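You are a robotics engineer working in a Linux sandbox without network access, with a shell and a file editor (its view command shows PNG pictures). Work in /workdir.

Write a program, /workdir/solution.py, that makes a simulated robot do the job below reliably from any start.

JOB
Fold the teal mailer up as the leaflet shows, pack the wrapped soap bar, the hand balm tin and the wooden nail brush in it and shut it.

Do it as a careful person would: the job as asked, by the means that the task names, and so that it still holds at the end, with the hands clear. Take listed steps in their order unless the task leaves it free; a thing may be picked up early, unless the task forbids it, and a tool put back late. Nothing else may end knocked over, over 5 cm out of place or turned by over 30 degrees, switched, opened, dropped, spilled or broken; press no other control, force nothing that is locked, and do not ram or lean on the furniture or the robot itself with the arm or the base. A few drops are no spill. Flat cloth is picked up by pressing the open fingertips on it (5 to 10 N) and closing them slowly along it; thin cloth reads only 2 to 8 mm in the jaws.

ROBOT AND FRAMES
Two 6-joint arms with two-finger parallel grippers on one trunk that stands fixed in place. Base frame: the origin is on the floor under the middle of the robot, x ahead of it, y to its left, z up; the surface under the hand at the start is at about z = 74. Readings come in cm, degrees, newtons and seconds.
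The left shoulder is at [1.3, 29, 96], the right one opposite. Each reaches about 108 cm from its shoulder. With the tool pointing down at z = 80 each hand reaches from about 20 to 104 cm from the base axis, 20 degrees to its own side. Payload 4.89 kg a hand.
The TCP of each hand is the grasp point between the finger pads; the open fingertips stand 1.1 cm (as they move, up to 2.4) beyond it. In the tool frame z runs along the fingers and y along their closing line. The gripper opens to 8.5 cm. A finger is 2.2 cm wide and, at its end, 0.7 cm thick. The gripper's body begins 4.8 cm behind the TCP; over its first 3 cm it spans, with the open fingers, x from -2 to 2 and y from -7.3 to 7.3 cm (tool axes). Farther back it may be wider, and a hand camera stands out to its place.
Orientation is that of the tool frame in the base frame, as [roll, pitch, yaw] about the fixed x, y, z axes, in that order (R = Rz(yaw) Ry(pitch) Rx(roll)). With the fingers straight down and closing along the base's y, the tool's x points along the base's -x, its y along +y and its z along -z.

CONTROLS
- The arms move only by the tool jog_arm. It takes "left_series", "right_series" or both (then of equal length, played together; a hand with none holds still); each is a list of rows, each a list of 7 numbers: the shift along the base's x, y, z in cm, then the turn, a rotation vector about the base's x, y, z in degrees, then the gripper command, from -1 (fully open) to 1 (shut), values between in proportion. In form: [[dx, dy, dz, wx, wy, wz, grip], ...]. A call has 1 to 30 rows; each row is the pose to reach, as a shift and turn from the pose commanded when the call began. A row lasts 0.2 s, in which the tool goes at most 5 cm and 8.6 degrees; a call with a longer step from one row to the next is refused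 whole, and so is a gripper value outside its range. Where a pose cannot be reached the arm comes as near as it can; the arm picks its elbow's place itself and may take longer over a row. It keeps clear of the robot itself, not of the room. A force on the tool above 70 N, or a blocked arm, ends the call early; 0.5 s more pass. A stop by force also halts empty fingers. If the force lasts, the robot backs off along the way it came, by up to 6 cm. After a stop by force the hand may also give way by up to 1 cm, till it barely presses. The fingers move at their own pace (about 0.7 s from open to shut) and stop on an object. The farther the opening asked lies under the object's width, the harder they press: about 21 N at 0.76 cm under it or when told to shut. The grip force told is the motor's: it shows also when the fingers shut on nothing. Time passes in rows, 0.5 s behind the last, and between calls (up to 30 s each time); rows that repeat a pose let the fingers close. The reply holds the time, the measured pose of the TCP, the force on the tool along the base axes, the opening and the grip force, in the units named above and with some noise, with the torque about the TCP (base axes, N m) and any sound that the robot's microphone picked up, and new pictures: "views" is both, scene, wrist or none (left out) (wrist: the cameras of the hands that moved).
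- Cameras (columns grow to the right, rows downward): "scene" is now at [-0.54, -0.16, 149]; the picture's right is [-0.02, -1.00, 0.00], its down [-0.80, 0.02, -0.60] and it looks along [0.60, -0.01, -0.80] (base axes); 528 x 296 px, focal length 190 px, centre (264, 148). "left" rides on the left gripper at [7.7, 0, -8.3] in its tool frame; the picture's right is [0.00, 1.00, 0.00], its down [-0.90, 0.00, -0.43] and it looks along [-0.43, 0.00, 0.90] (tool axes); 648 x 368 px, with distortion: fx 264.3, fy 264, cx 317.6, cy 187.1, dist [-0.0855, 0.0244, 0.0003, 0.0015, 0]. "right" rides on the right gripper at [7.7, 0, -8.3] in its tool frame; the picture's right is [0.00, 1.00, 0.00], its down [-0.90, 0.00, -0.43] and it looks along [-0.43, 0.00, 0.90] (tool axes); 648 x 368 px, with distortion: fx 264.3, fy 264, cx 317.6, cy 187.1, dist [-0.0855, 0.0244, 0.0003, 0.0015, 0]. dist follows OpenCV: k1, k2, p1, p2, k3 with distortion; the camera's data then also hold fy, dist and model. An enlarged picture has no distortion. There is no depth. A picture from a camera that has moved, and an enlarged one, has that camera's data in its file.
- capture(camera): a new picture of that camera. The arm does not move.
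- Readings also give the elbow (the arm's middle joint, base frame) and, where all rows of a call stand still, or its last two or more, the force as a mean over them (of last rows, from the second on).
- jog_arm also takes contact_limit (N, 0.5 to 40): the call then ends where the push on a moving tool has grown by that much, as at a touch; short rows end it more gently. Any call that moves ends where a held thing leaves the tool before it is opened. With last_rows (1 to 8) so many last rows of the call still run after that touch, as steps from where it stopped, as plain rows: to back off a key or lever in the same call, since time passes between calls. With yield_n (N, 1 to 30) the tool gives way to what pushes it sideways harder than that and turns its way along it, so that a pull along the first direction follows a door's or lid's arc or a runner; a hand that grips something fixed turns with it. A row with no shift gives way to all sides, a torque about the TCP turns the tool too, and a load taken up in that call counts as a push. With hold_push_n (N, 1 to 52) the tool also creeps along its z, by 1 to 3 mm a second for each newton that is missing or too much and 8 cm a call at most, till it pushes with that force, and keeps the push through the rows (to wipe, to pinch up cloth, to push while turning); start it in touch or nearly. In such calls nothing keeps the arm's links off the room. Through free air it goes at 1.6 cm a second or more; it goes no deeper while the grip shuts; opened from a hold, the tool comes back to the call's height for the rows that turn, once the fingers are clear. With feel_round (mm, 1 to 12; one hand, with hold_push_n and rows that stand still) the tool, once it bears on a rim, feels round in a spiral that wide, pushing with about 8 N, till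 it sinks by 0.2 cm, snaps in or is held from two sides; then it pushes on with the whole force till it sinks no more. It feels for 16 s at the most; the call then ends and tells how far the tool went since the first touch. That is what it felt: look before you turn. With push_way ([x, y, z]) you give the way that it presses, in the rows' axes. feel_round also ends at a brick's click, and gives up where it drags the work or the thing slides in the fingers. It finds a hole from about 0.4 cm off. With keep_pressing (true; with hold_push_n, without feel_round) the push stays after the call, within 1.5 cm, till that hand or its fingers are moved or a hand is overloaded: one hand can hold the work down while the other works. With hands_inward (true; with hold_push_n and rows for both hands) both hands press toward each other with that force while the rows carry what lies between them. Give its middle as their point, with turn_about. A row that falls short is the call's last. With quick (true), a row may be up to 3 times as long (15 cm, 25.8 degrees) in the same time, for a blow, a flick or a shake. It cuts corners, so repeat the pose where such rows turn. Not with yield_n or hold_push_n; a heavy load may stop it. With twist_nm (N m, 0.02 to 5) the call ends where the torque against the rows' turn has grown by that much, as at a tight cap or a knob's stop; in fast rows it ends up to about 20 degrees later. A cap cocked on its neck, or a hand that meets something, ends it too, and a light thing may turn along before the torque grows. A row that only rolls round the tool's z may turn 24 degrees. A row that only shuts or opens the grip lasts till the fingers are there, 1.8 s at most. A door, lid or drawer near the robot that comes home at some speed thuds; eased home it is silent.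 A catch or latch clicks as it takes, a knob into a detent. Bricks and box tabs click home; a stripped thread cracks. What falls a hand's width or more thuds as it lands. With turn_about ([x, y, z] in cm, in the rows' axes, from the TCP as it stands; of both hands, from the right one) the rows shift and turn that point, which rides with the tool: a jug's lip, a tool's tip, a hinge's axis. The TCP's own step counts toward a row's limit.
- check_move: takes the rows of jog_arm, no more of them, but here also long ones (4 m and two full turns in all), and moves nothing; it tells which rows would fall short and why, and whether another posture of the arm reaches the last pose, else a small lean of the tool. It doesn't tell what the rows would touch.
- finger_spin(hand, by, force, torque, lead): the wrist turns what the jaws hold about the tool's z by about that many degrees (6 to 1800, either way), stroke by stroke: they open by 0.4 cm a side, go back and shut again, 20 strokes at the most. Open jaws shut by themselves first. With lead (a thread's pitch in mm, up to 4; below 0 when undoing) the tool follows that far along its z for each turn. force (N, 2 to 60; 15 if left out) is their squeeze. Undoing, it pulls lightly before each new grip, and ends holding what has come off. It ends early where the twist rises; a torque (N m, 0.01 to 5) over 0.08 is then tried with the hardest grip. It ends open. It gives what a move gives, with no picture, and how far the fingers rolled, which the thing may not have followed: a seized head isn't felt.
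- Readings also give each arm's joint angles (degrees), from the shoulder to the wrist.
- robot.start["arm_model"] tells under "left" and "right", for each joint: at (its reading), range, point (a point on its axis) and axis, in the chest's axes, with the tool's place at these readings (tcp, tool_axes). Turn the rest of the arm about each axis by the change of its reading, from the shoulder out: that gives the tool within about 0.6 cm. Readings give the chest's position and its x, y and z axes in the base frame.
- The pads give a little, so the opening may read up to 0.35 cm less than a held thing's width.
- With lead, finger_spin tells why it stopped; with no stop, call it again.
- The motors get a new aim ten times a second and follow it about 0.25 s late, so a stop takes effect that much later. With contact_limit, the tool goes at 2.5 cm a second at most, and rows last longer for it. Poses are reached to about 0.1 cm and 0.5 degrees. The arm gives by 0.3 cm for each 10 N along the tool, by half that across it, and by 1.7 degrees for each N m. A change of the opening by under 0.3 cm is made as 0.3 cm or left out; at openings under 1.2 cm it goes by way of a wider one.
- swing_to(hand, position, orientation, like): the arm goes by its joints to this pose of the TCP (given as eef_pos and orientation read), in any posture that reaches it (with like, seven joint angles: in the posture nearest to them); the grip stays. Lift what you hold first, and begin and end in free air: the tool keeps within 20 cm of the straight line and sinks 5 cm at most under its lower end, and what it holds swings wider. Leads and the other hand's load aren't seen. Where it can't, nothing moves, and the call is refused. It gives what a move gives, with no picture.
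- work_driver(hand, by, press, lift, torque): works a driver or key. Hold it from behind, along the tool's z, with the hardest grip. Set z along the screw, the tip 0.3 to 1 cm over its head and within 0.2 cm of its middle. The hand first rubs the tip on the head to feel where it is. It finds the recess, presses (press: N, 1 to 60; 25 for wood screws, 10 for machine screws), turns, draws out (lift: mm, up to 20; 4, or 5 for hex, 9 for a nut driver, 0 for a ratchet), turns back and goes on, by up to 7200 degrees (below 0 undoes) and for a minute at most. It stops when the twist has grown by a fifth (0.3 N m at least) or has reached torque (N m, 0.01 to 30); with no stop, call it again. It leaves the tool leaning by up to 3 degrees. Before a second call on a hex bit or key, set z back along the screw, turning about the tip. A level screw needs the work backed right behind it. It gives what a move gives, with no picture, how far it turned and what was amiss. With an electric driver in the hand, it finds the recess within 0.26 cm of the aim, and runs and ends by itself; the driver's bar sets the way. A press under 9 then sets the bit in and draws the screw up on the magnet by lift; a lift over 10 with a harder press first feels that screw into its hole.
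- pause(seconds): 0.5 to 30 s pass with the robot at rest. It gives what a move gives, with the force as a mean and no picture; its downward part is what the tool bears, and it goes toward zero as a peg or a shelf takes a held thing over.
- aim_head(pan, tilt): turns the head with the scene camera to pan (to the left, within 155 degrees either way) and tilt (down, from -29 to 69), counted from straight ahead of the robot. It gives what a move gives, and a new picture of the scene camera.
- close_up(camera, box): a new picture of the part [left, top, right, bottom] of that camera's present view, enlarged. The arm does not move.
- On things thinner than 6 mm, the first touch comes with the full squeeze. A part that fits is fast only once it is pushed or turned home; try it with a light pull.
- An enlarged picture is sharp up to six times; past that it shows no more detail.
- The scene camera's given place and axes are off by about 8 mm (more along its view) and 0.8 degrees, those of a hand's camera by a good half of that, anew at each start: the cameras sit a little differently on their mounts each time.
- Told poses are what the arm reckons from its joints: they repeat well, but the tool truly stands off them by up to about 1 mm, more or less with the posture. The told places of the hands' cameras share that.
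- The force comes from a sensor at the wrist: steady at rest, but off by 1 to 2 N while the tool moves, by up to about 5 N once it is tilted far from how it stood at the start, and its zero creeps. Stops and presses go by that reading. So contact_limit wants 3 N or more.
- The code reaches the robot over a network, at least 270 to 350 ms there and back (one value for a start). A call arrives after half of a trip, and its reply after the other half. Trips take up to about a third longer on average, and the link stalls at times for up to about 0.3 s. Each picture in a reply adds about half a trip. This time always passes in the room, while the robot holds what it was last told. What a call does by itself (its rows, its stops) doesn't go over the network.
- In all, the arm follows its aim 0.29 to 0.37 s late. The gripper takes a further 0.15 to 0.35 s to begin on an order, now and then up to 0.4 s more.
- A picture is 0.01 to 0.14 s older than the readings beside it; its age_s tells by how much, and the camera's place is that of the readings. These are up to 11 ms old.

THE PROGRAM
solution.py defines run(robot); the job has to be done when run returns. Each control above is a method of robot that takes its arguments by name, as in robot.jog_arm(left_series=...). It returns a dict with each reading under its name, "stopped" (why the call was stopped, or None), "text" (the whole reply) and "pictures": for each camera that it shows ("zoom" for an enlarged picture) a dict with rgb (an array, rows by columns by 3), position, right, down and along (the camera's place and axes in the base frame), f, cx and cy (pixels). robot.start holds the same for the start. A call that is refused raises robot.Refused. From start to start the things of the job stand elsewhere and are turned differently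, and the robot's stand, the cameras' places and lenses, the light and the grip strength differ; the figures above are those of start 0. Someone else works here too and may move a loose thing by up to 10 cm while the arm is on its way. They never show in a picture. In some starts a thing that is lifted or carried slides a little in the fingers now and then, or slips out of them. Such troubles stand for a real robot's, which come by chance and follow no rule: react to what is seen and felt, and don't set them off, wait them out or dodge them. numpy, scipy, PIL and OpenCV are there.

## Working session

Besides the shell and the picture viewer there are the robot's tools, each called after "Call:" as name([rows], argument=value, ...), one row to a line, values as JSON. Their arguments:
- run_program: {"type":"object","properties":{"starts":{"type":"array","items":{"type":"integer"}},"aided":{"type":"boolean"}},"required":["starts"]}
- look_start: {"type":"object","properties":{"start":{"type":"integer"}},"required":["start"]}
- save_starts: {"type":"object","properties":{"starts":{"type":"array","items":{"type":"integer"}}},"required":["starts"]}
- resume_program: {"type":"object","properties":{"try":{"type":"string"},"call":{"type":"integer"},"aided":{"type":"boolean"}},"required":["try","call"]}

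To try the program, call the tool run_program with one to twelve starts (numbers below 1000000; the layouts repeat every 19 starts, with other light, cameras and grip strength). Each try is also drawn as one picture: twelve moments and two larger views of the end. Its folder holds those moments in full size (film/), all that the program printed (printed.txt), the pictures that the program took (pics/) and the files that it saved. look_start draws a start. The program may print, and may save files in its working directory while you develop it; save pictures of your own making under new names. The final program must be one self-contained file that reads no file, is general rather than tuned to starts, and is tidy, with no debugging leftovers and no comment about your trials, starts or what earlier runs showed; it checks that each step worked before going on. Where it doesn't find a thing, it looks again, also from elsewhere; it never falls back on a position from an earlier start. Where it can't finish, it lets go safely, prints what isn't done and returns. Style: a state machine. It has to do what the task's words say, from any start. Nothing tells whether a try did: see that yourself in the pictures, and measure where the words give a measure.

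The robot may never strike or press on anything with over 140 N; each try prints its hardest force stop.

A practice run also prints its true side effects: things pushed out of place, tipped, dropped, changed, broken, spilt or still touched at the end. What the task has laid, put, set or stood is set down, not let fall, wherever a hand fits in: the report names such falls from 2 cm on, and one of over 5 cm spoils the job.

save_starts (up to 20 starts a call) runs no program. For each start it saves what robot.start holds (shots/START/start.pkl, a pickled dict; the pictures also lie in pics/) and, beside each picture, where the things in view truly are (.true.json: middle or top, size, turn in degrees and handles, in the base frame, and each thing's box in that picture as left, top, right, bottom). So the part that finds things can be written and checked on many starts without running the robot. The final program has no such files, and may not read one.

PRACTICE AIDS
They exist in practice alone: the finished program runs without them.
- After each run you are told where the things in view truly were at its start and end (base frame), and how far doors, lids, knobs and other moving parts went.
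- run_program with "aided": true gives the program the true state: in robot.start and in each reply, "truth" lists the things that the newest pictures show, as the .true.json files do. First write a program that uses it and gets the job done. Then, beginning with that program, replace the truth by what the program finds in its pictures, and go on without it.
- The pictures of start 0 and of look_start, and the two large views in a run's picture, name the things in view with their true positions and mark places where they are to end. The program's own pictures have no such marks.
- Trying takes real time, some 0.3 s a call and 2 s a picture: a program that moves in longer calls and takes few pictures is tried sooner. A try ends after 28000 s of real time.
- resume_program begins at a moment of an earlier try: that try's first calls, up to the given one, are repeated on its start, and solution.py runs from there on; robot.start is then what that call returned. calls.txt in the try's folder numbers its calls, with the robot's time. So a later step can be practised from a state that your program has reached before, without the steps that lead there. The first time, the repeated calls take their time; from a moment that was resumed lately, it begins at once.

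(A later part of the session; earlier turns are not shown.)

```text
truly, at the start (base frame, cm): teal mailer middle [56.0, -1.5, 74.1], turned -71.0 degrees; wrapped soap bar middle [63.8, 40.3, 75.0], turned -165.0 degrees; teal mailer inside top [56.4, -1.4, 74.3], turned -71.0 degrees; hand balm tin middle [49.2, -31.7, 74.9], turned -118.0 degrees; wooden nail brush middle [77.4, -23.4, 75.0], turned -49.0 degrees; teal mailer right inner wall middle [62.8, -21.6, 74.1], turned to 0.0 degrees (shut 90.0, open 0.0); teal mailer right wall top middle [61.7, -18.3, 74.1], turned to 0.0 degrees (shut 90.0, open 0.0); teal mailer right front ear middle [51.0, -17.4, 74.1], turned to -0.0 degrees (shut 90.0, open 0.0); teal mailer left inner wall middle [49.3, 18.6, 74.1], turned to 0.0 degrees (shut 90.0, open 0.0); teal mailer left wall top middle [50.4, 15.3, 74.1], turned to 0.0 degrees (shut 90.0, open 0.0); teal mailer left outer wall middle [51.5, 11.9, 74.1], turned to 0.0 degrees (shut 90.0, open 0.0); teal mailer right outer wall middle [60.5, -14.9, 74.1], turned to 0.0 degrees (shut 90.0, open 0.0); teal mailer left back ear middle [61.0, 14.4, 74.1], turned to 0.0 degrees (shut 90.0, open 0.0); teal mailer left front ear middle [42.5, 8.2, 74.1], turned to -0.0 degrees (shut 90.0, open 0.0); teal mailer left lid wing middle [70.9, 16.3, 74.1], turned to 0.0 degrees (shut 90.0, open 0.0); teal mailer right back ear middle [69.6, -11.2, 74.1], turned to 0.0 degrees (shut 90.0, open 0.0)
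truly, at the end (base frame, cm): teal mailer left wall top middle [56.9, 13.3, 80.6], turned to 93.2 degrees (shut 90.0, open 0.0); teal mailer right wall top middle [57.9, -7.7, 80.6], turned to 93.1 degrees (shut 90.0, open 0.0); teal mailer left outer wall middle [56.9, 13.7, 77.4], turned to 89.6 degrees (shut 90.0, open 0.0); teal mailer right outer wall middle [57.9, -8.0, 77.4], turned to 89.6 degrees (shut 90.0, open 0.0); teal mailer left lid wing middle [57.0, 12.3, 78.0], turned to 94.4 degrees (shut 90.0, open 0.0); teal mailer left inner wall middle [56.9, 13.0, 77.4], turned to 86.2 degrees (shut 90.0, open 0.0); teal mailer right lid wing middle [57.9, -6.7, 78.0], turned to 94.0 degrees (shut 90.0, open 0.0); teal mailer right inner wall middle [57.9, -7.3, 77.4], turned to 86.2 degrees (shut 90.0, open 0.0)
truly, parts that move: teal mailer right inner wall turns from 90 (shut) to 0 (open) degrees: 0 at the start, 0 to 109.5 on the way, 86.2 at the end; teal mailer right wall top turns from 90 (shut) to 0 (open) degrees: 0 at the start, -0.3 to 99.5 on the way, 93.1 at the end; teal mailer right front ear turns from 90 (shut) to 0 (open) degrees: -0 at the start, -35.6 to 156.4 on the way, 89.6 at the end; teal mailer left inner wall turns from 90 (shut) to 0 (open) degrees: 0 at the start, 0 to 109.5 on the way, 86.2 at the end; teal mailer left wall top turns from 90 (shut) to 0 (open) degrees: 0 at the start, 0 to 99.5 on the way, 93.2 at the end; teal mailer left outer wall turns from 90 (shut) to 0 (open) degrees: 0 at the start, 0 to 92.6 on the way, 89.6 at the end; teal mailer right outer wall turns from 90 (shut) to 0 (open) degrees: 0 at the start, 0 to 92.9 on the way, 89.6 at the end; teal mailer left back ear turns from 90 (shut) to 0 (open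) degrees: 0 at the start, -38.8 to 155.4 on the way, 89.6 at the end
sliding the blank
folding: front wall
folding: lid's raising
folding: back wall
folding: back wall
folding: left wing's straightening
folding: left ears
folding: right ears
folding: left outer wall
folding: right outer wall
folding: squaring
folding: left inner wall
folding: left tabs
folding: right inner wall
folding: right tabs
folding: left wing
folding: right wing
folding: tuck flap's kink
folding: tuck flap
packing the balm tin
pushing the balm tin to the side
packing the soap bar
pushing the soap bar to the side
packing the nail brush
shutting the lid
done: the mailer is folded, packed and shut

start 109: the program ran to its end; ended at 1073 s after 384 calls; force stops 0; side effects: none; picture: runs/070_start109/film.png
truly, at the start (base frame, cm): teal mailer middle [65.4, 15.0, 74.1], turned -39.0 degrees; wrapped soap bar middle [51.9, 44.7, 75.0], turned 134.0 degrees; teal mailer inside top [65.6, 15.3, 74.3], turned -39.0 degrees; hand balm tin middle [45.5, -28.2, 74.9], turned -74.0 degrees; wooden nail brush middle [80.6, -10.2, 75.0], turned -8.0 degrees; teal mailer left lid wing middle [68.3, 38.0, 74.1], turned to 0.0 degrees (shut 90.0, open 0.0); teal mailer left back ear middle [61.0, 31.0, 74.1], turned to 0.0 degrees (shut 90.0, open 0.0); teal mailer right front ear middle [69.8, -1.1, 74.1], turned to -0.0 degrees (shut 90.0, open 0.0); teal mailer front wall middle [59.2, 7.3, 74.1], turned to 0.0 degrees (shut 90.0, open 0.0); teal mailer left inner wall middle [48.8, 28.2, 74.1], turned to 0.0 degrees (shut 90.0, open 0.0); teal mailer left wall top middle [51.6, 26.0, 74.1], turned to 0.0 degrees (shut 90.0, open 0.0); teal mailer left outer wall middle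 [54.4, 23.8, 74.1], turned to 0.0 degrees (shut 90.0, open 0.0); teal mailer lid middle [77.7, 30.3, 74.1], turned to 0.0 degrees (shut 90.0, open 0.0); teal mailer back wall middle [71.6, 22.7, 74.1], turned to -0.0 degrees (shut 90.0, open 0.0); teal mailer tuck flap middle [83.5, 37.6, 74.1], turned to -0.0 degrees (shut 90.0, open 0.0); teal mailer right outer wall middle [76.4, 6.1, 74.1], turned to 0.0 degrees (shut 90.0, open 0.0)
truly, at the end (base frame, cm): teal mailer left wall top middle [62.3, 22.1, 80.6], turned to 92.0 degrees (shut 90.0, open 0.0); teal mailer left outer wall middle [62.3, 22.5, 77.4], turned to 89.6 degrees (shut 90.0, open 0.0); teal mailer left lid wing middle [62.3, 21.2, 78.0], turned to 92.1 degrees (shut 90.0, open 0.0); teal mailer left inner wall middle [62.3, 21.7, 77.4], turned to 87.3 degrees (shut 90.0, open 0.0); teal mailer front wall middle [55.9, 11.4, 77.4], turned to 89.2 degrees (shut 90.0, open 0.0); teal mailer tuck flap middle [56.2, 11.4, 77.3], turned to 88.7 degrees (shut 90.0, open 0.0); teal mailer lid middle [62.6, 11.6, 80.4], turned to 90.9 degrees (shut 90.0, open 0.0)
truly, parts that move: teal mailer left lid wing turns from 90 (shut) to 0 (open) degrees: 0 at the start, -14.7 to 157.1 on the way, 92.1 at the end; teal mailer left back ear turns from 90 (shut) to 0 (open) degrees: 0 at the start, -39.9 to 154.6 on the way, 89.6 at the end; teal mailer right front ear turns from 90 (shut) to 0 (open) degrees: -0 at the start, -40 to 157.5 on the way, 89.7 at the end; teal mailer front wall turns from 90 (shut) to 0 (open) degrees: 0 at the start, 0 to 150 on the way, 89.2 at the end; teal mailer left inner wall turns from 90 (shut) to 0 (open) degrees: 0 at the start, 0 to 109.1 on the way, 87.3 at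 the end; teal mailer left wall top turns from 90 (shut) to 0 (open) degrees: 0 at the start, 0 to 99.6 on the way, 92 at the end; teal mailer left outer wall turns from 90 (shut) to 0 (open) degrees: 0 at the start, 0 to 92.2 on the way, 89.6 at the end; teal mailer lid turns from 90 (shut) to 0 (open) degrees: 0 at the start, -1.2 to 90.9 on the way, 90.9 at the end
sliding the blank
sliding the blank
folding: front wall
folding: lid's raising
folding: back wall
folding: back wall
folding: left wing's straightening
folding: left ears
folding: right ears
folding: left outer wall
folding: right outer wall
folding: squaring
folding: left inner wall
folding: left tabs
folding: right inner wall
folding: right tabs
folding: left wing
folding: right wing
folding: tuck flap's kink
folding: tuck flap
packing the balm tin
pushing the balm tin to the side
packing the soap bar
pushing the soap bar to the side
packing the nail brush
setback: a move ended early: stopped in row 15 (right hand): the held thing left the tool; the commanded pose is now the measured one
packing the nail brush
shutting the lid
done: the mailer is folded, packed and shut

start 110: the program ran to its end; ended at 1055 s after 397 calls; force stops 0; side effects: none; picture: runs/070_start110/film.png
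truly, at the start (base frame, cm): teal mailer middle [56.6, 2.7, 74.1], turned -118.0 degrees; wrapped soap bar middle [48.6, 29.3, 75.0], turned 155.0 degrees; teal mailer inside top [57.0, 2.5, 74.3], turned -118.0 degrees; hand balm tin middle [52.1, -25.2, 74.9], turned 124.0 degrees; wooden nail brush middle [61.1, -35.6, 75.0], turned 121.0 degrees; teal mailer left inner wall middle [66.7, 21.4, 74.1], turned to 0.0 degrees (shut 90.0, open 0.0); teal mailer left wall top middle [65.0, 18.3, 74.1], turned to 0.0 degrees (shut 90.0, open 0.0); teal mailer left outer wall middle [63.3, 15.1, 74.1], turned to 0.0 degrees (shut 90.0, open 0.0); teal mailer left front ear middle [54.4, 19.2, 74.1], turned to -0.0 degrees (shut 90.0, open 0.0); teal mailer left back ear middle [71.6, 10.0, 74.1], turned to 0.0 degrees (shut 90.0, open 0.0); teal mailer front wall middle [47.9, 7.3, 74.1], turned to 0.0 degrees (shut 90.0, open 0.0); teal mailer left lid wing middle [79.8, 4.1, 74.1], turned to 0.0 degrees (shut 90.0, open 0.0); teal mailer back wall middle [65.4, -2.0, 74.1], turned to -0.0 degrees (shut 90.0, open 0.0); teal mailer right back ear middle [58.9, -13.8, 74.1], turned to 0.0 degrees (shut 90.0, open 0.0); teal mailer right inner wall middle [46.6, -16.0, 74.1], turned to 0.0 degrees (shut 90.0, open 0.0); teal mailer right lid wing middle [68.4, -17.3, 74.1], turned to 0.0 degrees (shut 90.0, open 0.0)
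truly, at the end (base frame, cm): teal mailer middle [61.5, 1.3, 74.1], turned -98.0 degrees; teal mailer right wall top middle [60.0, -9.1, 80.6], turned to 92.7 degrees (shut 90.0, open 0.0); teal mailer right outer wall middle [60.0, -9.5, 77.4], turned to 89.6 degrees (shut 90.0, open 0.0); teal mailer right lid wing middle [60.1, -8.2, 78.0], turned to 93.7 degrees (shut 90.0, open 0.0); teal mailer right inner wall middle [60.1, -8.8, 77.4], turned to 86.6 degrees (shut 90.0, open 0.0); teal mailer left wall top middle [62.9, 11.7, 80.6], turned to 93.8 degrees (shut 90.0, open 0.0); teal mailer left outer wall middle [63.0, 12.0, 77.4], turned to 89.6 degrees (shut 90.0, open 0.0); teal mailer left lid wing middle [62.8, 10.8, 78.0], turned to 93.7 degrees (shut 90.0, open 0.0); teal mailer left inner wall middle [62.9, 11.3, 77.4], turned to 85.6 degrees (shut 90.0, open 0.0)
truly, parts that move: teal mailer left inner wall turns from 90 (shut) to 0 (open) degrees: 0 at the start, 0 to 109 on the way, 85.6 at the end; teal mailer left wall top turns from 90 (shut) to 0 (open) degrees: 0 at the start, 0 to 99.4 on the way, 93.8 at the end; teal mailer left outer wall turns from 90 (shut) to 0 (open) degrees: 0 at the start, 0 to 92.8 on the way, 89.6 at the end; teal mailer left front ear turns from 90 (shut) to 0 (open) degrees: -0 at the start, -35.1 to 157.1 on the way, 89.6 at the end; teal mailer left back ear turns from 90 (shut) to 0 (open) degrees: 0 at the start, -43.4 to 153.4 on the way, 89.6 at the end; teal mailer front wall turns from 90 (shut) to 0 (open) degrees: 0 at the start, 0 to 148.8 on the way, 89.2 at the end; teal mailer left lid wing turns from 90 (shut) to 0 (open) degrees: 0 at the start, -14.4 to 160 on the way, 93.7 at the end; teal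 mailer back wall turns from 90 (shut) to 0 (open) degrees: -0 at the start, -0 to 152.2 on the way, 90.1 at the end
putting the balm tin aside
sliding the blank
sliding the blank
folding: front wall
folding: lid's raising
folding: back wall
folding: back wall
folding: left wing's straightening
folding: left ears
folding: right ears
folding: left outer wall
folding: right outer wall
folding: squaring
folding: left inner wall
folding: left tabs
folding: right inner wall
folding: right tabs
folding: left wing
folding: right wing
folding: tuck flap's kink
folding: tuck flap
packing the balm tin
pushing the balm tin to the side
packing the soap bar
setback: the fingers closed to 1.0 cm on the soap bar
packing the soap bar
pushing the soap bar to the side
packing the nail brush
shutting the lid
done: the mailer is folded, packed and shut

start 111: the program ran to its end; ended at 1027 s after 373 calls; force stops 0; side effects: none; picture: runs/070_start111/film.png
truly, at the start (base frame, cm): teal mailer middle [57.2, 12.9, 74.1], turned -76.0 degrees; wrapped soap bar middle [77.4, 37.4, 75.0], turned 86.0 degrees; teal mailer inside top [57.6, 13.0, 74.3], turned -76.0 degrees; hand balm tin middle [52.3, -13.1, 74.9], turned 128.0 degrees; wooden nail brush middle [77.2, -24.8, 75.0], turned 127.0 degrees; teal mailer right inner wall middle [62.1, -7.7, 74.1], turned to 0.0 degrees (shut 90.0, open 0.0); teal mailer right front ear middle [50.8, -2.5, 74.1], turned to -0.0 degrees (shut 90.0, open 0.0); teal mailer right wall top middle [61.3, -4.3, 74.1], turned to 0.0 degrees (shut 90.0, open 0.0); teal mailer right outer wall middle [60.5, -0.8, 74.1], turned to 0.0 degrees (shut 90.0, open 0.0); teal mailer left wall top middle [53.1, 30.1, 74.1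], turned to 0.0 degrees (shut 90.0, open 0.0); teal mailer left outer wall middle [53.9, 26.6, 74.1], turned to 0.0 degrees (shut 90.0, open 0.0); teal mailer left inner wall middle [52.2, 33.5, 74.1], turned to 0.0 degrees (shut 90.0, open 0.0); teal mailer left back ear middle [63.5, 28.3, 74.1], turned to 0.0 degrees (shut 90.0, open 0.0); teal mailer left front ear middle [44.5, 23.7, 74.1], turned to -0.0 degrees (shut 90.0, open 0.0); teal mailer right back ear middle [69.8, 2.1, 74.1], turned to 0.0 degrees (shut 90.0, open 0.0); teal mailer front wall middle [47.6, 10.6, 74.1], turned to 0.0 degrees (shut 90.0, open 0.0)
truly, at the end (base frame, cm): teal mailer middle [58.5, 8.1, 74.1], turned -89.0 degrees; teal mailer left wall top middle [58.4, 18.6, 80.6], turned to 91.7 degrees (shut 90.0, open 0.0); teal mailer left outer wall middle [58.4, 18.9, 77.4], turned to 89.6 degrees (shut 90.0, open 0.0); teal mailer left lid wing middle [58.4, 17.7, 78.0], turned to 91.5 degrees (shut 90.0, open 0.0); teal mailer left inner wall middle [58.4, 18.2, 77.4], turned to 87.7 degrees (shut 90.0, open 0.0); teal mailer right wall top middle [58.6, -2.4, 80.6], turned to 93.0 degrees (shut 90.0, open 0.0); teal mailer lid middle [58.5, 8.1, 80.4], turned to 90.9 degrees (shut 90.0, open 0.0); teal mailer front wall middle [51.8, 8.0, 77.4], turned to 89.3 degrees (shut 90.0, open 0.0); teal mailer tuck flap middle [52.1, 8.0, 77.3], turned to 88.7 degrees (shut 90.0, open 0.0); teal mailer right outer wall middle [58.6, -2.8, 77.4], turned to 89.6 degrees (shut 90.0, open 0.0); teal mailer right lid wing middle [58.6, -1.5, 78.0], turned to 92.8 degrees (shut 90.0, open 0.0); teal mailer right inner wall middle [58.6, -2.1, 77.4], turned to 86.4 degrees (shut 90.0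, open 0.0)
truly, parts that move: teal mailer right inner wall turns from 90 (shut) to 0 (open) degrees: 0 at the start, 0 to 109.1 on the way, 86.4 at the end; teal mailer right front ear turns from 90 (shut) to 0 (open) degrees: -0 at the start, -33.6 to 156 on the way, 89.6 at the end; teal mailer right wall top turns from 90 (shut) to 0 (open) degrees: 0 at the start, -0.3 to 99.4 on the way, 93 at the end; teal mailer right outer wall turns from 90 (shut) to 0 (open) degrees: 0 at the start, 0 to 92.6 on the way, 89.6 at the end; teal mailer left wall top turns from 90 (shut) to 0 (open) degrees: 0 at the start, 0 to 99.4 on the way, 91.7 at the end; teal mailer left outer wall turns from 90 (shut) to 0 (open) degrees: 0 at the start, 0 to 92.5 on the way, 89.6 at the end; teal mailer left inner wall turns from 90 (shut) to 0 (open) degrees: 0 at the start, 0 to 109.3 on the way, 87.7 at the end; teal mailer left back ear turns from 90 (shut) to 0 (open) degrees: 0 at the start, -38.6 to 154.4 on the way, 89.6 at the end
putting the balm tin aside
sliding the blank
folding: front wall
folding: lid's raising
folding: back wall
folding: back wall
folding: left wing's straightening
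folding: left ears
folding: right ears
folding: left outer wall
folding: right outer wall
folding: squaring
folding: left inner wall
folding: left tabs
folding: right inner wall
folding: right tabs
folding: left wing
folding: right wing
folding: tuck flap's kink
folding: tuck flap
packing the balm tin
pushing the balm tin to the side
packing the soap bar
pushing the soap bar to the side
packing the nail brush
shutting the lid
done: the mailer is folded, packed and shut
```

```bash
cd /workdir; ls runs/070_start100 runs/070_start100/film; ls runs/070_start100/pics | grep -c png; ls runs/070_start100/pics | grep png | head -40 | tr '\n' ' '; echo; cat dev/mont.py; sed -n 1,75p runs/070_start100/calls.txt | cut -c1-200
```

```text
runs/070_start100:
calls.txt
film
film.png
pics
printed.txt
solution.py

runs/070_start100/film:
00_0s.png
01_43s.png
02_71s.png
03_113s.png
04_182s.png
05_277s.png
06_393s.png
07_554s.png
08_689s.png
09_853s.png
10_1006s.png
11_1191s.png
131
000_left.png 000_right.png 000_scene.png 002_scene.png 003_zoom.png 010_left.png 011_right.png 014_left.png 015_right.png 016_zoom.png 019_scene.png 020_zoom.png 022_left.png 032_scene.png 033_zoom.png 042_scene.png 043_zoom.png 051_scene.png 052_zoom.png 059_scene.png 060_zoom.png 066_scene.png 067_zoom.png 074_scene.png 075_zoom.png 081_scene.png 082_zoom.png 084_left.png 095_scene.png 096_zoom.png 098_left.png 099_right.png 101_left.png 102_right.png 103_zoom.png 106_left.png 107_right.png 108_zoom.png 125_left.png 126_right.png 
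import sys,glob,os
from PIL import Image,ImageDraw
run=sorted(glob.glob('/workdir/runs/*'),key=os.path.getmtime)[-1] if sys.argv[1]=='last' else glob.glob('/workdir/runs/'+sys.argv[1]+'*')[0]
pat=sys.argv[2] if len(sys.argv)>2 else 'zoom'
fs=[f for f in sorted(glob.glob(run+'/pics/*.png')) if any(p in os.path.basename(f) for p in pat.split(','))]
if len(sys.argv)>3: fs=eval('fs['+sys.argv[3]+']')
cols=int(sys.argv[4]) if len(sys.argv)>4 else 3
sc=float(sys.argv[5]) if len(sys.argv)>5 else 1
w,h=int(528*sc),int(296*sc)
M=Image.new('RGB',(w*cols,h*((len(fs)+cols-1)//cols)))
for i,f in enumerate(fs):
    im=Image.open(f).convert('RGB').resize((w,h),Image.LANCZOS).point(lambda v:255*(v/255)**0.7); ImageDraw.Draw(im).text((3,3),os.path.basename(f),fill='yellow'); M.paste(im,(i%cols*w,i//cols*h))
M.save('/workdir/dev/m.png'); print(run,len(fs))
1 2.6 s jog_arm
2 4.0 s aim_head
3 4.5 s close_up
4 9.8 s jog_arm
5 13.2 s jog_arm
6 15.5 s jog_arm
7 18.3 s jog_arm
8 18.6 s capture
9 19.1 s capture
10 22.8 s jog_arm
11 23.1 s capture
12 23.5 s capture
13 24.0 s close_up
14 28.2 s jog_arm
15 29.5 s aim_head
16 30.0 s close_up
17 33.4 s jog_arm
18 33.7 s capture
19 36.2 s jog_arm
20 38.4 s jog_arm
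21 40.5 s jog_arm
22 42.5 s jog_arm
23 46.2 s jog_arm
24 48.4 s jog_arm
25 49.6 s aim_head
26 50.1 s close_up
27 56.2 s jog_arm
28 63.2 s jog_arm
29 64.3 s jog_arm
30 66.3 s jog_arm
31 69.4 s jog_arm
32 70.8 s aim_head
33 71.3 s close_up
34 76.8 s jog_arm
35 83.1 s jog_arm
36 85.0 s jog_arm
37 88.2 s jog_arm
38 89.5 s aim_head
39 90.0 s close_up
40 95.2 s jog_arm
41 101.1 s jog_arm
42 103.0 s jog_arm
43 106.3 s jog_arm
44 107.6 s aim_head
45 108.1 s close_up
46 113.4 s jog_arm
47 118.5 s jog_arm
48 122.0 s jog_arm
49 123.2 s aim_head
50 123.7 s close_up
51 128.8 s jog_arm
52 135.8 s jog_arm
53 137.3 s jog_arm
54 139.3 s jog_arm
55 142.4 s jog_arm
56 143.7 s aim_head
57 144.2 s close_up
58 149.3 s jog_arm
59 155.2 s jog_arm
60 157.1 s jog_arm
61 160.2 s jog_arm
62 161.5 s aim_head
63 162.0 s close_up
64 164.7 s jog_arm
65 165.1 s capture
66 167.6 s jog_arm
67 169.7 s jog_arm
68 171.8 s jog_arm
69 174.1 s jog_arm
70 175.8 s jog_arm
71 177.7 s jog_arm
72 179.8 s jog_arm
73 182.0 s jog_arm
74 183.3 s aim_head
75 183.8 s close_up
```

View /workdir/runs/070_start100/film.png

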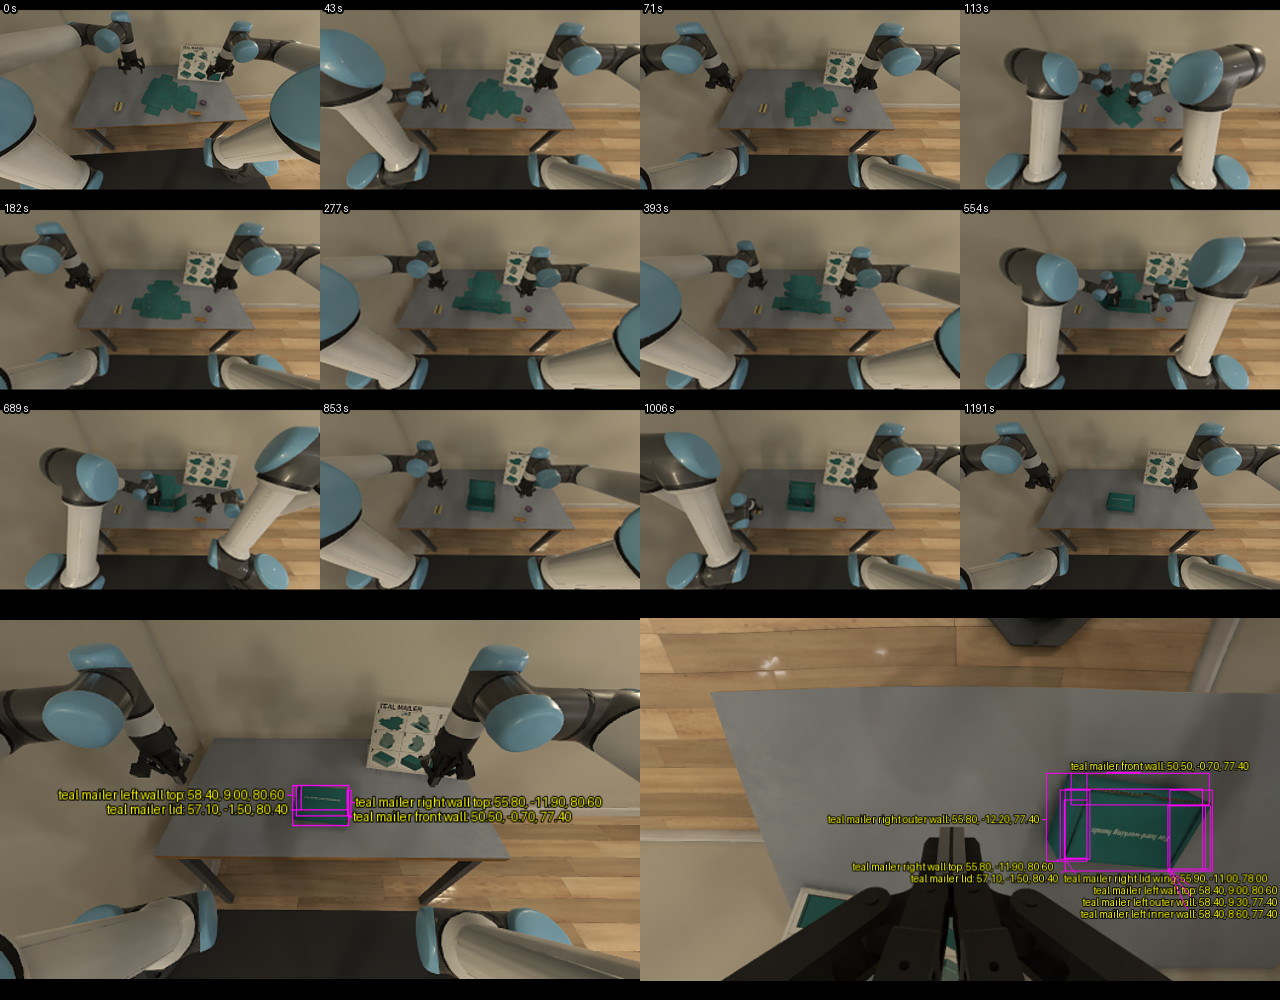

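```bash
cd /workdir; python3 - <<'E'
import glob,os,json
from PIL import Image,ImageDraw
import numpy as np
d='runs/070_start100/'
fs=[d+'pics/043_zoom.png',d+'pics/052_zoom.png',d+'film/03_113s.png',d+'pics/060_zoom.png']
fs.insert(2,d+'pics/'+[os.path.basename(f) for f in sorted(glob.glob(d+'pics/*zoom.png'))][6])
zs=sorted(glob.glob(d+'pics/*zoom.png'))[2:10]
M=Image.new('RGB',(528*3,296*3))
for i,f in enumerate(zs+[d+'film/03_113s.png']):
    im=Image.open(f).convert('RGB').resize((528,296),Image.LANCZOS).point(lambda v:255*(v/255)**0.7); ImageDraw.Draw(im).text((3,3),os.path.basename(f),fill='yellow'); M.paste(im,(i%3*528,i//3*296))
M.save('dev/m.png')
E
cat > dev/peeks.py <<'E'
# last look into the tray and last look at the shut box of each try of a run
import glob,os,sys
from PIL import Image,ImageDraw
ds=sorted(glob.glob('/workdir/runs/'+sys.argv[1]+'*'))
M=Image.new('RGB',(400*4,240*((len(ds)+3)//4)))
for i,d in enumerate(ds):
    fs=[f for f in sorted(glob.glob(d+'/pics/*.png'))]
    kinds=[os.path.basename(f)[4:-4] for f in fs]
    k=[j for j in range(len(fs)-1) if kinds[j]=='left' and kinds[j+1]!='right'][-1]
    im=Image.open(fs[k]).convert('RGB').crop((160,20,480,230)).resize((400,240),Image.LANCZOS).point(lambda v:255*(v/255)**0.6)
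    ImageDraw.Draw(im).text((3,3),os.path.basename(d)+' '+os.path.basename(fs[k]),fill='yellow'); M.paste(im,(i%4*400,i//4*240))
M.save('/workdir/dev/p.png')
E
python3 dev/peeks.py 070
```

```text
(no output)
```

View /workdir/dev/m.png

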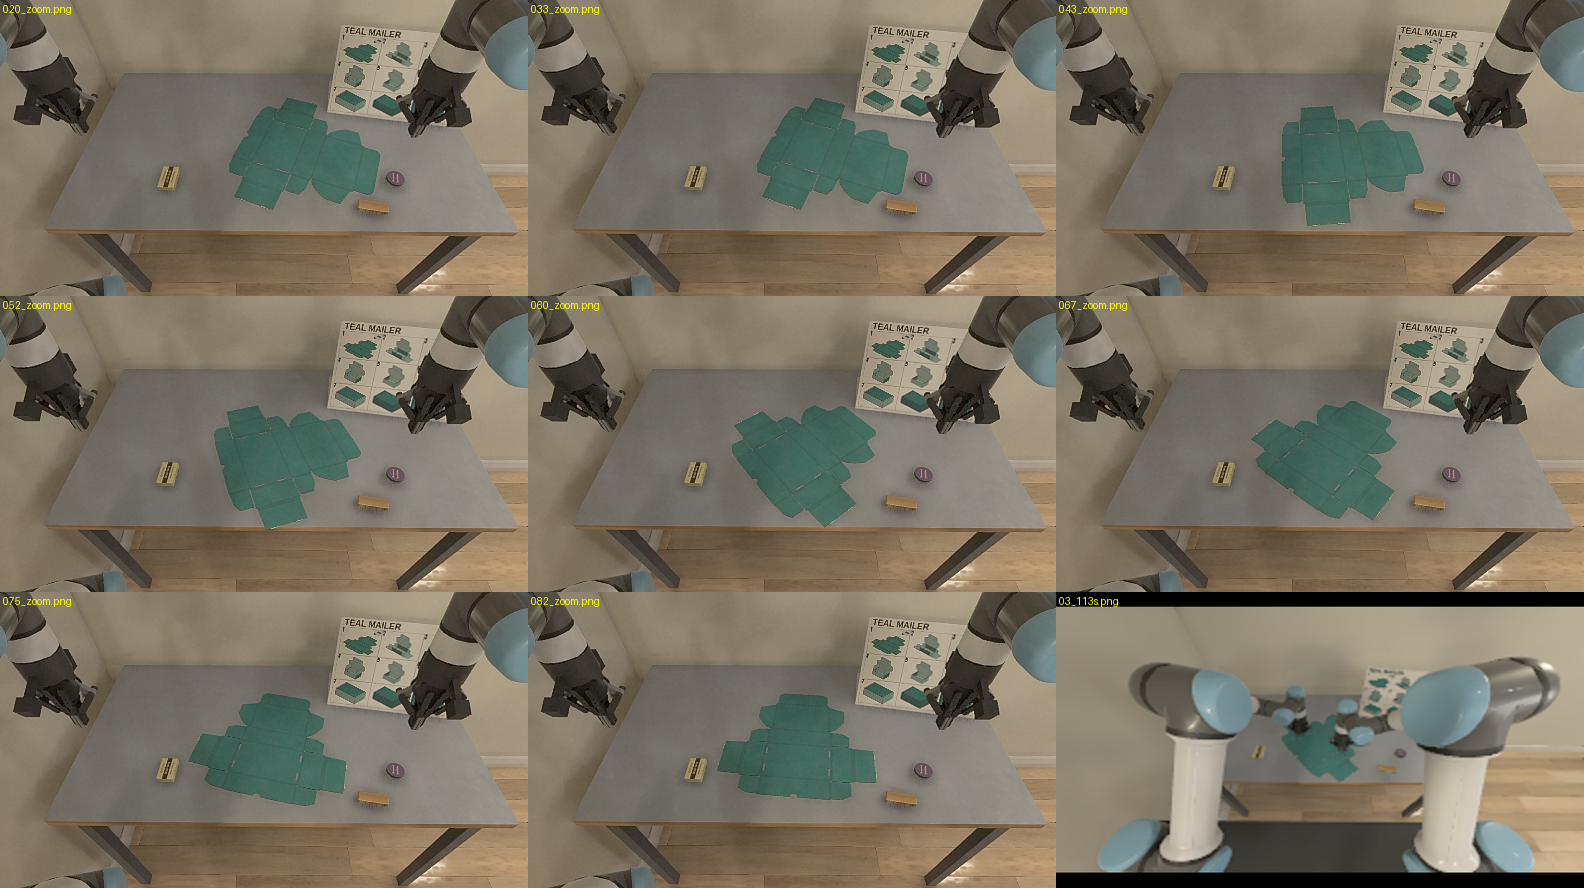

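View /workdir/dev/p.png

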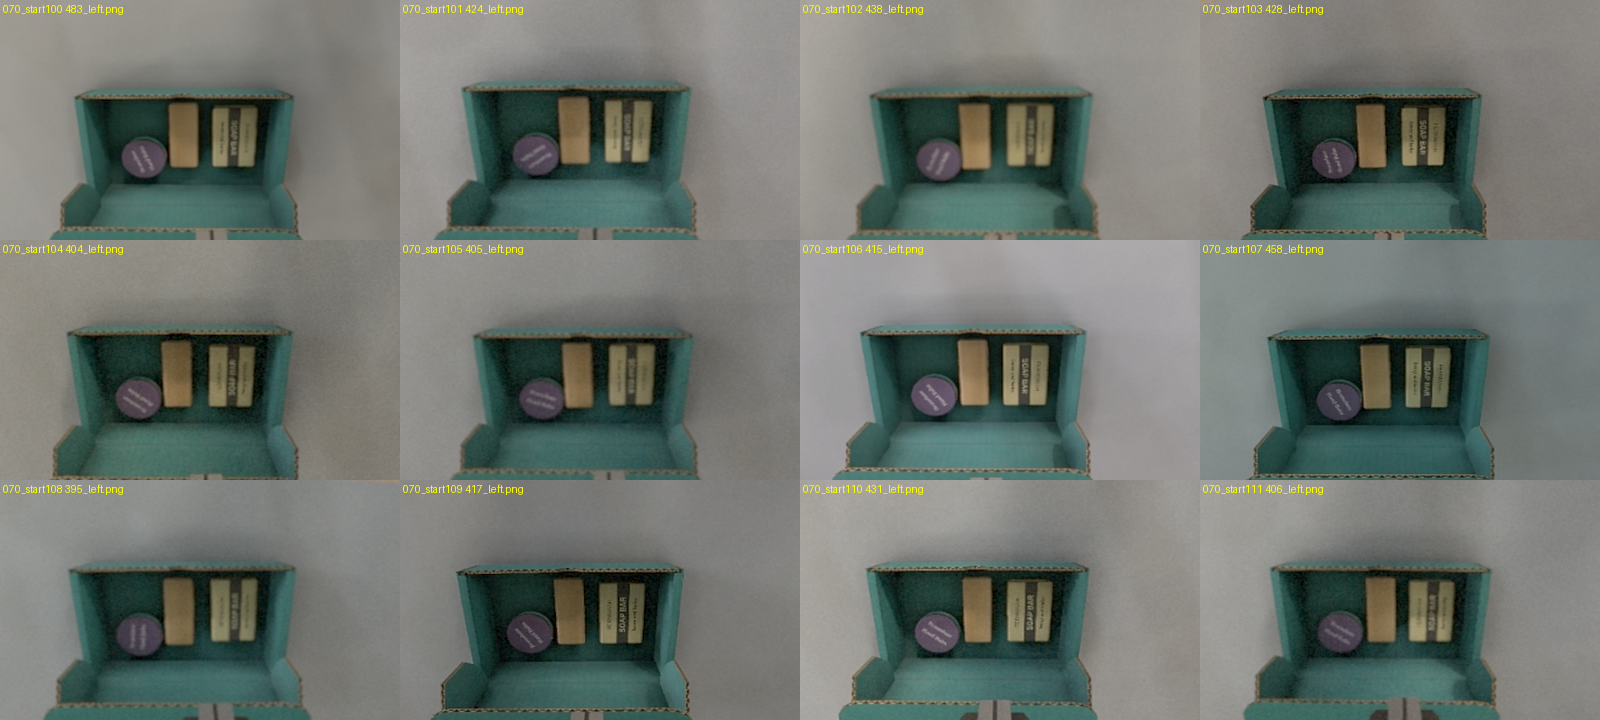

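```bash
cd /workdir; cp solution.py dev/solution_070.py; cat dev/shim.py; echo ------; cat dev/x3.py; echo ------; cat dev/hook.py; echo ------; ls dev; cat runs/070_start100/pics/060_zoom.json | head -30
```

```text
# ---------------------------------------------------------------- dev shim (truth)
np.set_printoptions(precision=2,suppress=True,linewidth=200)
def tname(n):
    if isinstance(n,tuple): return 'teal mailer '+HAND[n[1]]+' '+{'wing':'lid wing','outer':'outer wall','top':'wall top','inner':'inner wall'}.get(n[0],n[0])
    return 'teal mailer '+{'front':'front wall','back':'back wall','tuck':'tuck flap'}.get(n,n)
def short(n): return (n[0].replace('front ','f').replace('back ','b')+'LR'[n[1]<0]) if isinstance(n,tuple) else n
class Dev:
    def __init__(s,robot):
        s.n=0; s.T={}; s.robot=robot; s.Refused=robot.Refused; s.start=robot.start; s.take(robot.start); s.sc=robot.start.get('pictures',{}).get('scene')
    def take(s,r):
        s.new={t['name']:t for t in r.get('truth') or []}; s.T.update(s.new); s.r=r
    def __getattr__(s,name):
        def f(**kw):
            s.n+=1; r=getattr(s.robot,name)(**kw); s.take(r)
            for l in r['text'].split('\n'):
                if any(k in l.lower() for k in('click','sound','heard','thud','short')): print('      #',s.n,l[:200])
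            if r.get('stopped') and 'contact_limit' not in kw: print('      #',s.n,'STOP',r['stopped'][:60])
            if 'left_eef_pos' in r:
                with open('moves.txt','a') as g: g.write(f"{s.n} {name} t={r['time']:.0f} "+' '.join(k for k in kw if 'series' not in k)+' | '+' | '.join(f"{h[0].upper()}{'*' if h+'_series' in kw else ' '}({' '.join('%.1f'%v for v in r[h+'_eef_pos'])}) F({' '.join('%.0f'%v for v in r.get(h+'_mean force',r[h+'_contact_force']))}) w{r[h+'_width']:.2f}" for h in('left','right'))+f" {(r.get('stopped') or '')[22:50]} {s.changes()}\n")
            return r
        return f
    def changes(s):
        A=s.angles(); old=s.__dict__.setdefault('old2',{}); ch={n:a for n,a in A.items() if abs(a-old.get(n,0))>0.9}; old.update(ch)
        return ' '.join(f'{short(n)}={a:.0f}' for n,a in ch.items())
    def angles(s): return {n:s.new[tname(n)]['now'] for n in HINGES if tname(n) in s.new}
    def snap(s,H,tag='',at=(3,0,6),half=30,cams=()):
        if s.sc is None: s.sc=H.call('capture',camera='scene')['pictures']['scene']
        p=s.sc; o=H.origin if H.origin[2] else np.array([*s.T['teal mailer']['centre'][:2],74])
        d=o+H.axes@np.array(at,float)-p['position']; z=d@p['along']; u=p['cx']+p['f']*(d@p['right'])/z; v=p['cy']+p['f']*(d@p['down'])/z; k=half*p['f']/z
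        H.call('close_up',camera='scene',box=[int(u-k),int(v-k*.56),int(u+k),int(v+k*.56)]); N=s.new
        for c in cams: H.call('capture',camera=c); N.update(s.new)
        s.new=N; s.say(H,tag)
    def say(s,H,tag=''):
        m=s.new.get('teal mailer')
        print(f"[{s.n} t={H.reply.get('time',0):.0f}] {tag}",*['%s(%.1f %.1f %.1f) F(%.0f %.0f %.0f) w%.1f'%('LR'[k<0],*H.measured(k).tip,*H.force(k),H.opening(k)) for k in HAND if H.measured(k).tip[2]<19 or abs(H.measured(k).tip[1])<26],end='' if m else '\n')
        A=s.angles(); old=s.__dict__.setdefault('old',{}); ch={n:a for n,a in A.items() if abs(a-old.get(n,0))>1.2}; old.update(ch)
        if m: print('      ',' '.join(f'{short(n)}={a:.0f}' for n,a in ch.items()),m['centre'],m['yaw'],m['tilt'])
    def frame(s,H):
        m=s.T['teal mailer']; c=np.array(m['centre'][:2]); hd=m['yaw']+90
        a,b=s.T.get(tname(('outer',1))),s.T.get(tname(('outer',-1)))
        if a and b:
            d=np.array(a['pivot'])-b['pivot']; h2=np.degrees(np.arctan2(-d[0],d[1]))
            if abs(wrap(h2-hd))<1: hd=np.clip(hd+wrap(h2-hd),hd-.5,hd+.5)
        H.use_frame([*c,73.93],hd)
def peek(H,cam,at,half):
    p=H.call('capture',camera=cam)['pictures'][cam]
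    d=H.origin+H.axes@np.array(at,float)-p['position']; z=d@p['along']; u=p['cx']+p['f']*(d@p['right'])/z; v=p['cy']+p['f']*(d@p['down'])/z; k=half*p['f']/z
    box=[int(u-k),int(v-k*.56),int(u+k),int(v+k*.56)]
    return lambda: H.call('close_up',camera=cam,box=box)
def known(D,**kw):
    A={'front':89,'back':89,**kw}; A.update({n:D.T[tname(n)]['now'] for n in HINGES if tname(n) in D.T}); return A
import pickle
def lookpose(side): return Pose(vec(0,side*19,33),lean(side*EY,6)@aim(-EZ,side*EY),0.0)
def record(D,H,tag,paths=None):
    r=None
    H.move(paths or {s:[lookpose(s)._replace(wait=1)] for s in HAND})
    V={c:H.call('capture',camera=c)['pictures'][c] for c in('left','right')}
    D.snap(H,tag,at=(5,0,6),half=36); V['zoom']=D.r['pictures']['zoom']
    pickle.dump((V,dict(D.T)),open(f'obs_{D.n:03d}_{tag}.pkl','wb'))
------

# ---------------------------------------------------------------- dev: logging + checkpoints
import zlib, base64, io, time as _time, traceback
RESUME=None
_print=print
def print(*a,**k):
    with open('log.txt','a') as f: _print(*a,**k,file=f)
#RESUME#
_G=globals()
class _P(pickle.Pickler):
    def persistent_id(s,o):
        if isinstance(o,Dev): return ('dev',)
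        if isinstance(o,type) and _G.get(o.__name__) is o and o.__module__==Job.__module__: return ('cls',o.__name__)
        if isinstance(o,Item): return ('item',ITEMS.index(o))
class _U(pickle.Unpickler):
    def persistent_load(s,p): return s.D if p[0]=='dev' else ITEMS[p[1]] if p[0]=='item' else _G[p[1]]
def dumps(o):
    f=io.BytesIO(); _P(f).dump(o); return zlib.compress(f.getvalue())
def loads(b,D=None):
    u=_U(io.BytesIO(zlib.decompress(b))); u.D=D; return u.load()
TN={SOAP:'wrapped soap bar',TIN:'hand balm tin',BRUSH:'wooden nail brush'}
_D=None
_vinit=View.__init__
def _vi(s,camera,picture,error,around):
    _vinit(s,camera,picture,error,around); s.raw=dict(camera=camera,picture=picture,error=np.array(error),around=around,n=_D.n if _D else 0,pose=None)
View.__init__=_vi
_hh=View.hide_hand
def _hh2(s,pose): _hh(s,pose); s.raw['pose']=tuple(pose)
View.hide_hand=_hh2
def unraw(r):
    v=View(r['camera'],r['picture'],r['error'],r['around'])
    if r['pose']: v.hide_hand(Pose(*r['pose']))
    return v
def tplace(T):
    m=T['teal mailer']; return vec(*m['centre'][:2],73.95,wrap(m['yaw']+90))
def cmp_mailer(m,guess=None):
    T=_D.T
    if 'teal mailer' not in T: return f'{m.place} '+' '.join(f'{short(n)}={a:.0f}' for n,a in m.angles.items() if abs(a)>3)
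    out=f'{m.place} d={m.place-tplace(T)} '
    for n,a in m.angles.items():
        t=T.get(tname(n),{}).get('now')
        if t is None: out+=f'{short(n)}={a:.0f}? ' if abs(a)>3 else ''
        elif abs(a)>3 or abs(t)>3: out+=f'{short(n)}={a:.0f}' + (f'({t:.0f}{"!" if abs(a-t)>6 else ""}) ' if abs(a-t)>1.5 else ' ')
    return out
_mm=measure_mailer
def measure_mailer(views,mailer,hinges):
    t=_time.process_time(); r=_mm(views,mailer,hinges)
    if _D:
        open(f'obs_{_D.n:04d}.pkl','wb').write(dumps(dict(views=[v.raw for v in views],guess=mailer,hinges=hinges,T=dict(_D.T),got=r)))
        print(f'    see {_time.process_time()-t:.1f}s',cmp_mailer(r) if r else None)
    return r
_fi=find_item
def find_item(view,item,grid,allowed,slack):
    r=_fi(view,item,grid,allowed,slack)
    if _D and slack<2:
        open(f'item_{_D.n:04d}_{item.name[:4]}.pkl','wb').write(dumps(dict(view=view.raw,item=item,corner=grid[0,0],allowed=allowed,slack=slack,T=dict(_D.T))))
        t=_D.T.get(TN[item])
        print('    item',item.name,r and f'{r.point[:2]} {r.heading:.0f}',t and f"true {t['centre']} {t['yaw']}")
    return r
def run(robot):
    global _D
    D=_D=Dev(robot)
    if RESUME:
        job,name,D.n,T=loads(base64.b64decode(RESUME),D); D.T={**T,**D.T}
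        job.hands.reply=robot.start if 'left_eef_pos' in robot.start else job.hands.reply
        fresh=Job(type('R',(),dict(start={'arm_model':{HAND[k]:{'point':[[6,42*k,0]]} for k in HAND},**job.hands.reply})))
        for a,b in((job,fresh),(job.hands,fresh.hands),(job.folder,fresh.folder),(job.packer,fresh.packer),(job.eyes,fresh.eyes)):
            for k,v in b.__dict__.items(): a.__dict__.setdefault(k,v)
        state=getattr(job,name)
    else:
        job=Job(D); state=job.survey
    if 'hook' in _G: state=hook(job,D,state)
    while state:
        job.hands.reply={k:v for k,v in job.hands.reply.items() if k!='pictures'}
        if job.eyes.head is not None: job.eyes.head.raw=None
        open(f'state_{D.n:04d}_{state.__name__}.pkl','wb').write(dumps((job,state.__name__,D.n,D.T)))
        if state.__name__ not in('inspect','fold'): print(f"[{D.n} t={job.hands.reply['time']:.0f}] {state.__name__}")
        elif state.__name__=='fold': print(f"[{D.n} t={job.hands.reply['time']:.0f}]",end=' ')
        if 'until' in _G and until(job,D,state): return
        was=state.__name__
        try: state=state()
        except Setback as e: print(f'setback at {D.n}:',e); state=job.recover
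        except GiveUp as e: job.stop(e); return
        if was=='calibrate': print('   ',cmp_mailer(job.mailer),*job.eyes.errors.values())
        if was=='survey' and job.mailer: print('   ',cmp_mailer(job.mailer),job.table and (job.table.front,job.table.left),*[f"{i.name[:4]}{s.point[:2]-(D.T[TN[i]]['centre'][:2] if TN[i] in D.T else 0)}" for i,s in job.spots.items()])
------
def until(job,D,state): return job.attempts["getting over setbacks"]>6
------
a.png
a1.py
b.png
chk.py
colours.py
dry.py
e1.py
e2.py
e3.py
e4.py
e5.py
e6.py
e7.py
e8.py
e9.py
ed.py
geo.py
hook.py
kin.py
lay.py
ld.py
lg.sh
lib0.py
m.png
mk.sh
mont.py
p.png
peeks.py
s2.sh
sheet.png
shim.py
solution_070.py
src_053
src_065
src_067
src_069
src_070
sum.sh
t1.py
t10.py
t11.py
t12.py
t13.py
t14.py
t15.py
t16.py
t17.py
t18.py
t19.py
t2.py
t20.py
t21.py
t3.py
t4.py
t5.py
t6.py
t7.py
t8.py
t9.py
tab.py
top.py
v1.py
v2.py
v3.py
v4.py
x1.py
x2.py
x3.py
{"position": [-0.22, 0.01, 149.41], "right": [0.0011, -1.0, 0.0], "down": [-0.7655, -0.0009, -0.6434], "along": [0.6434, 0.0007, -0.7655], "f": 299.3, "cx": 265.6, "cy": 154.4, "age_s": 0.038}
```

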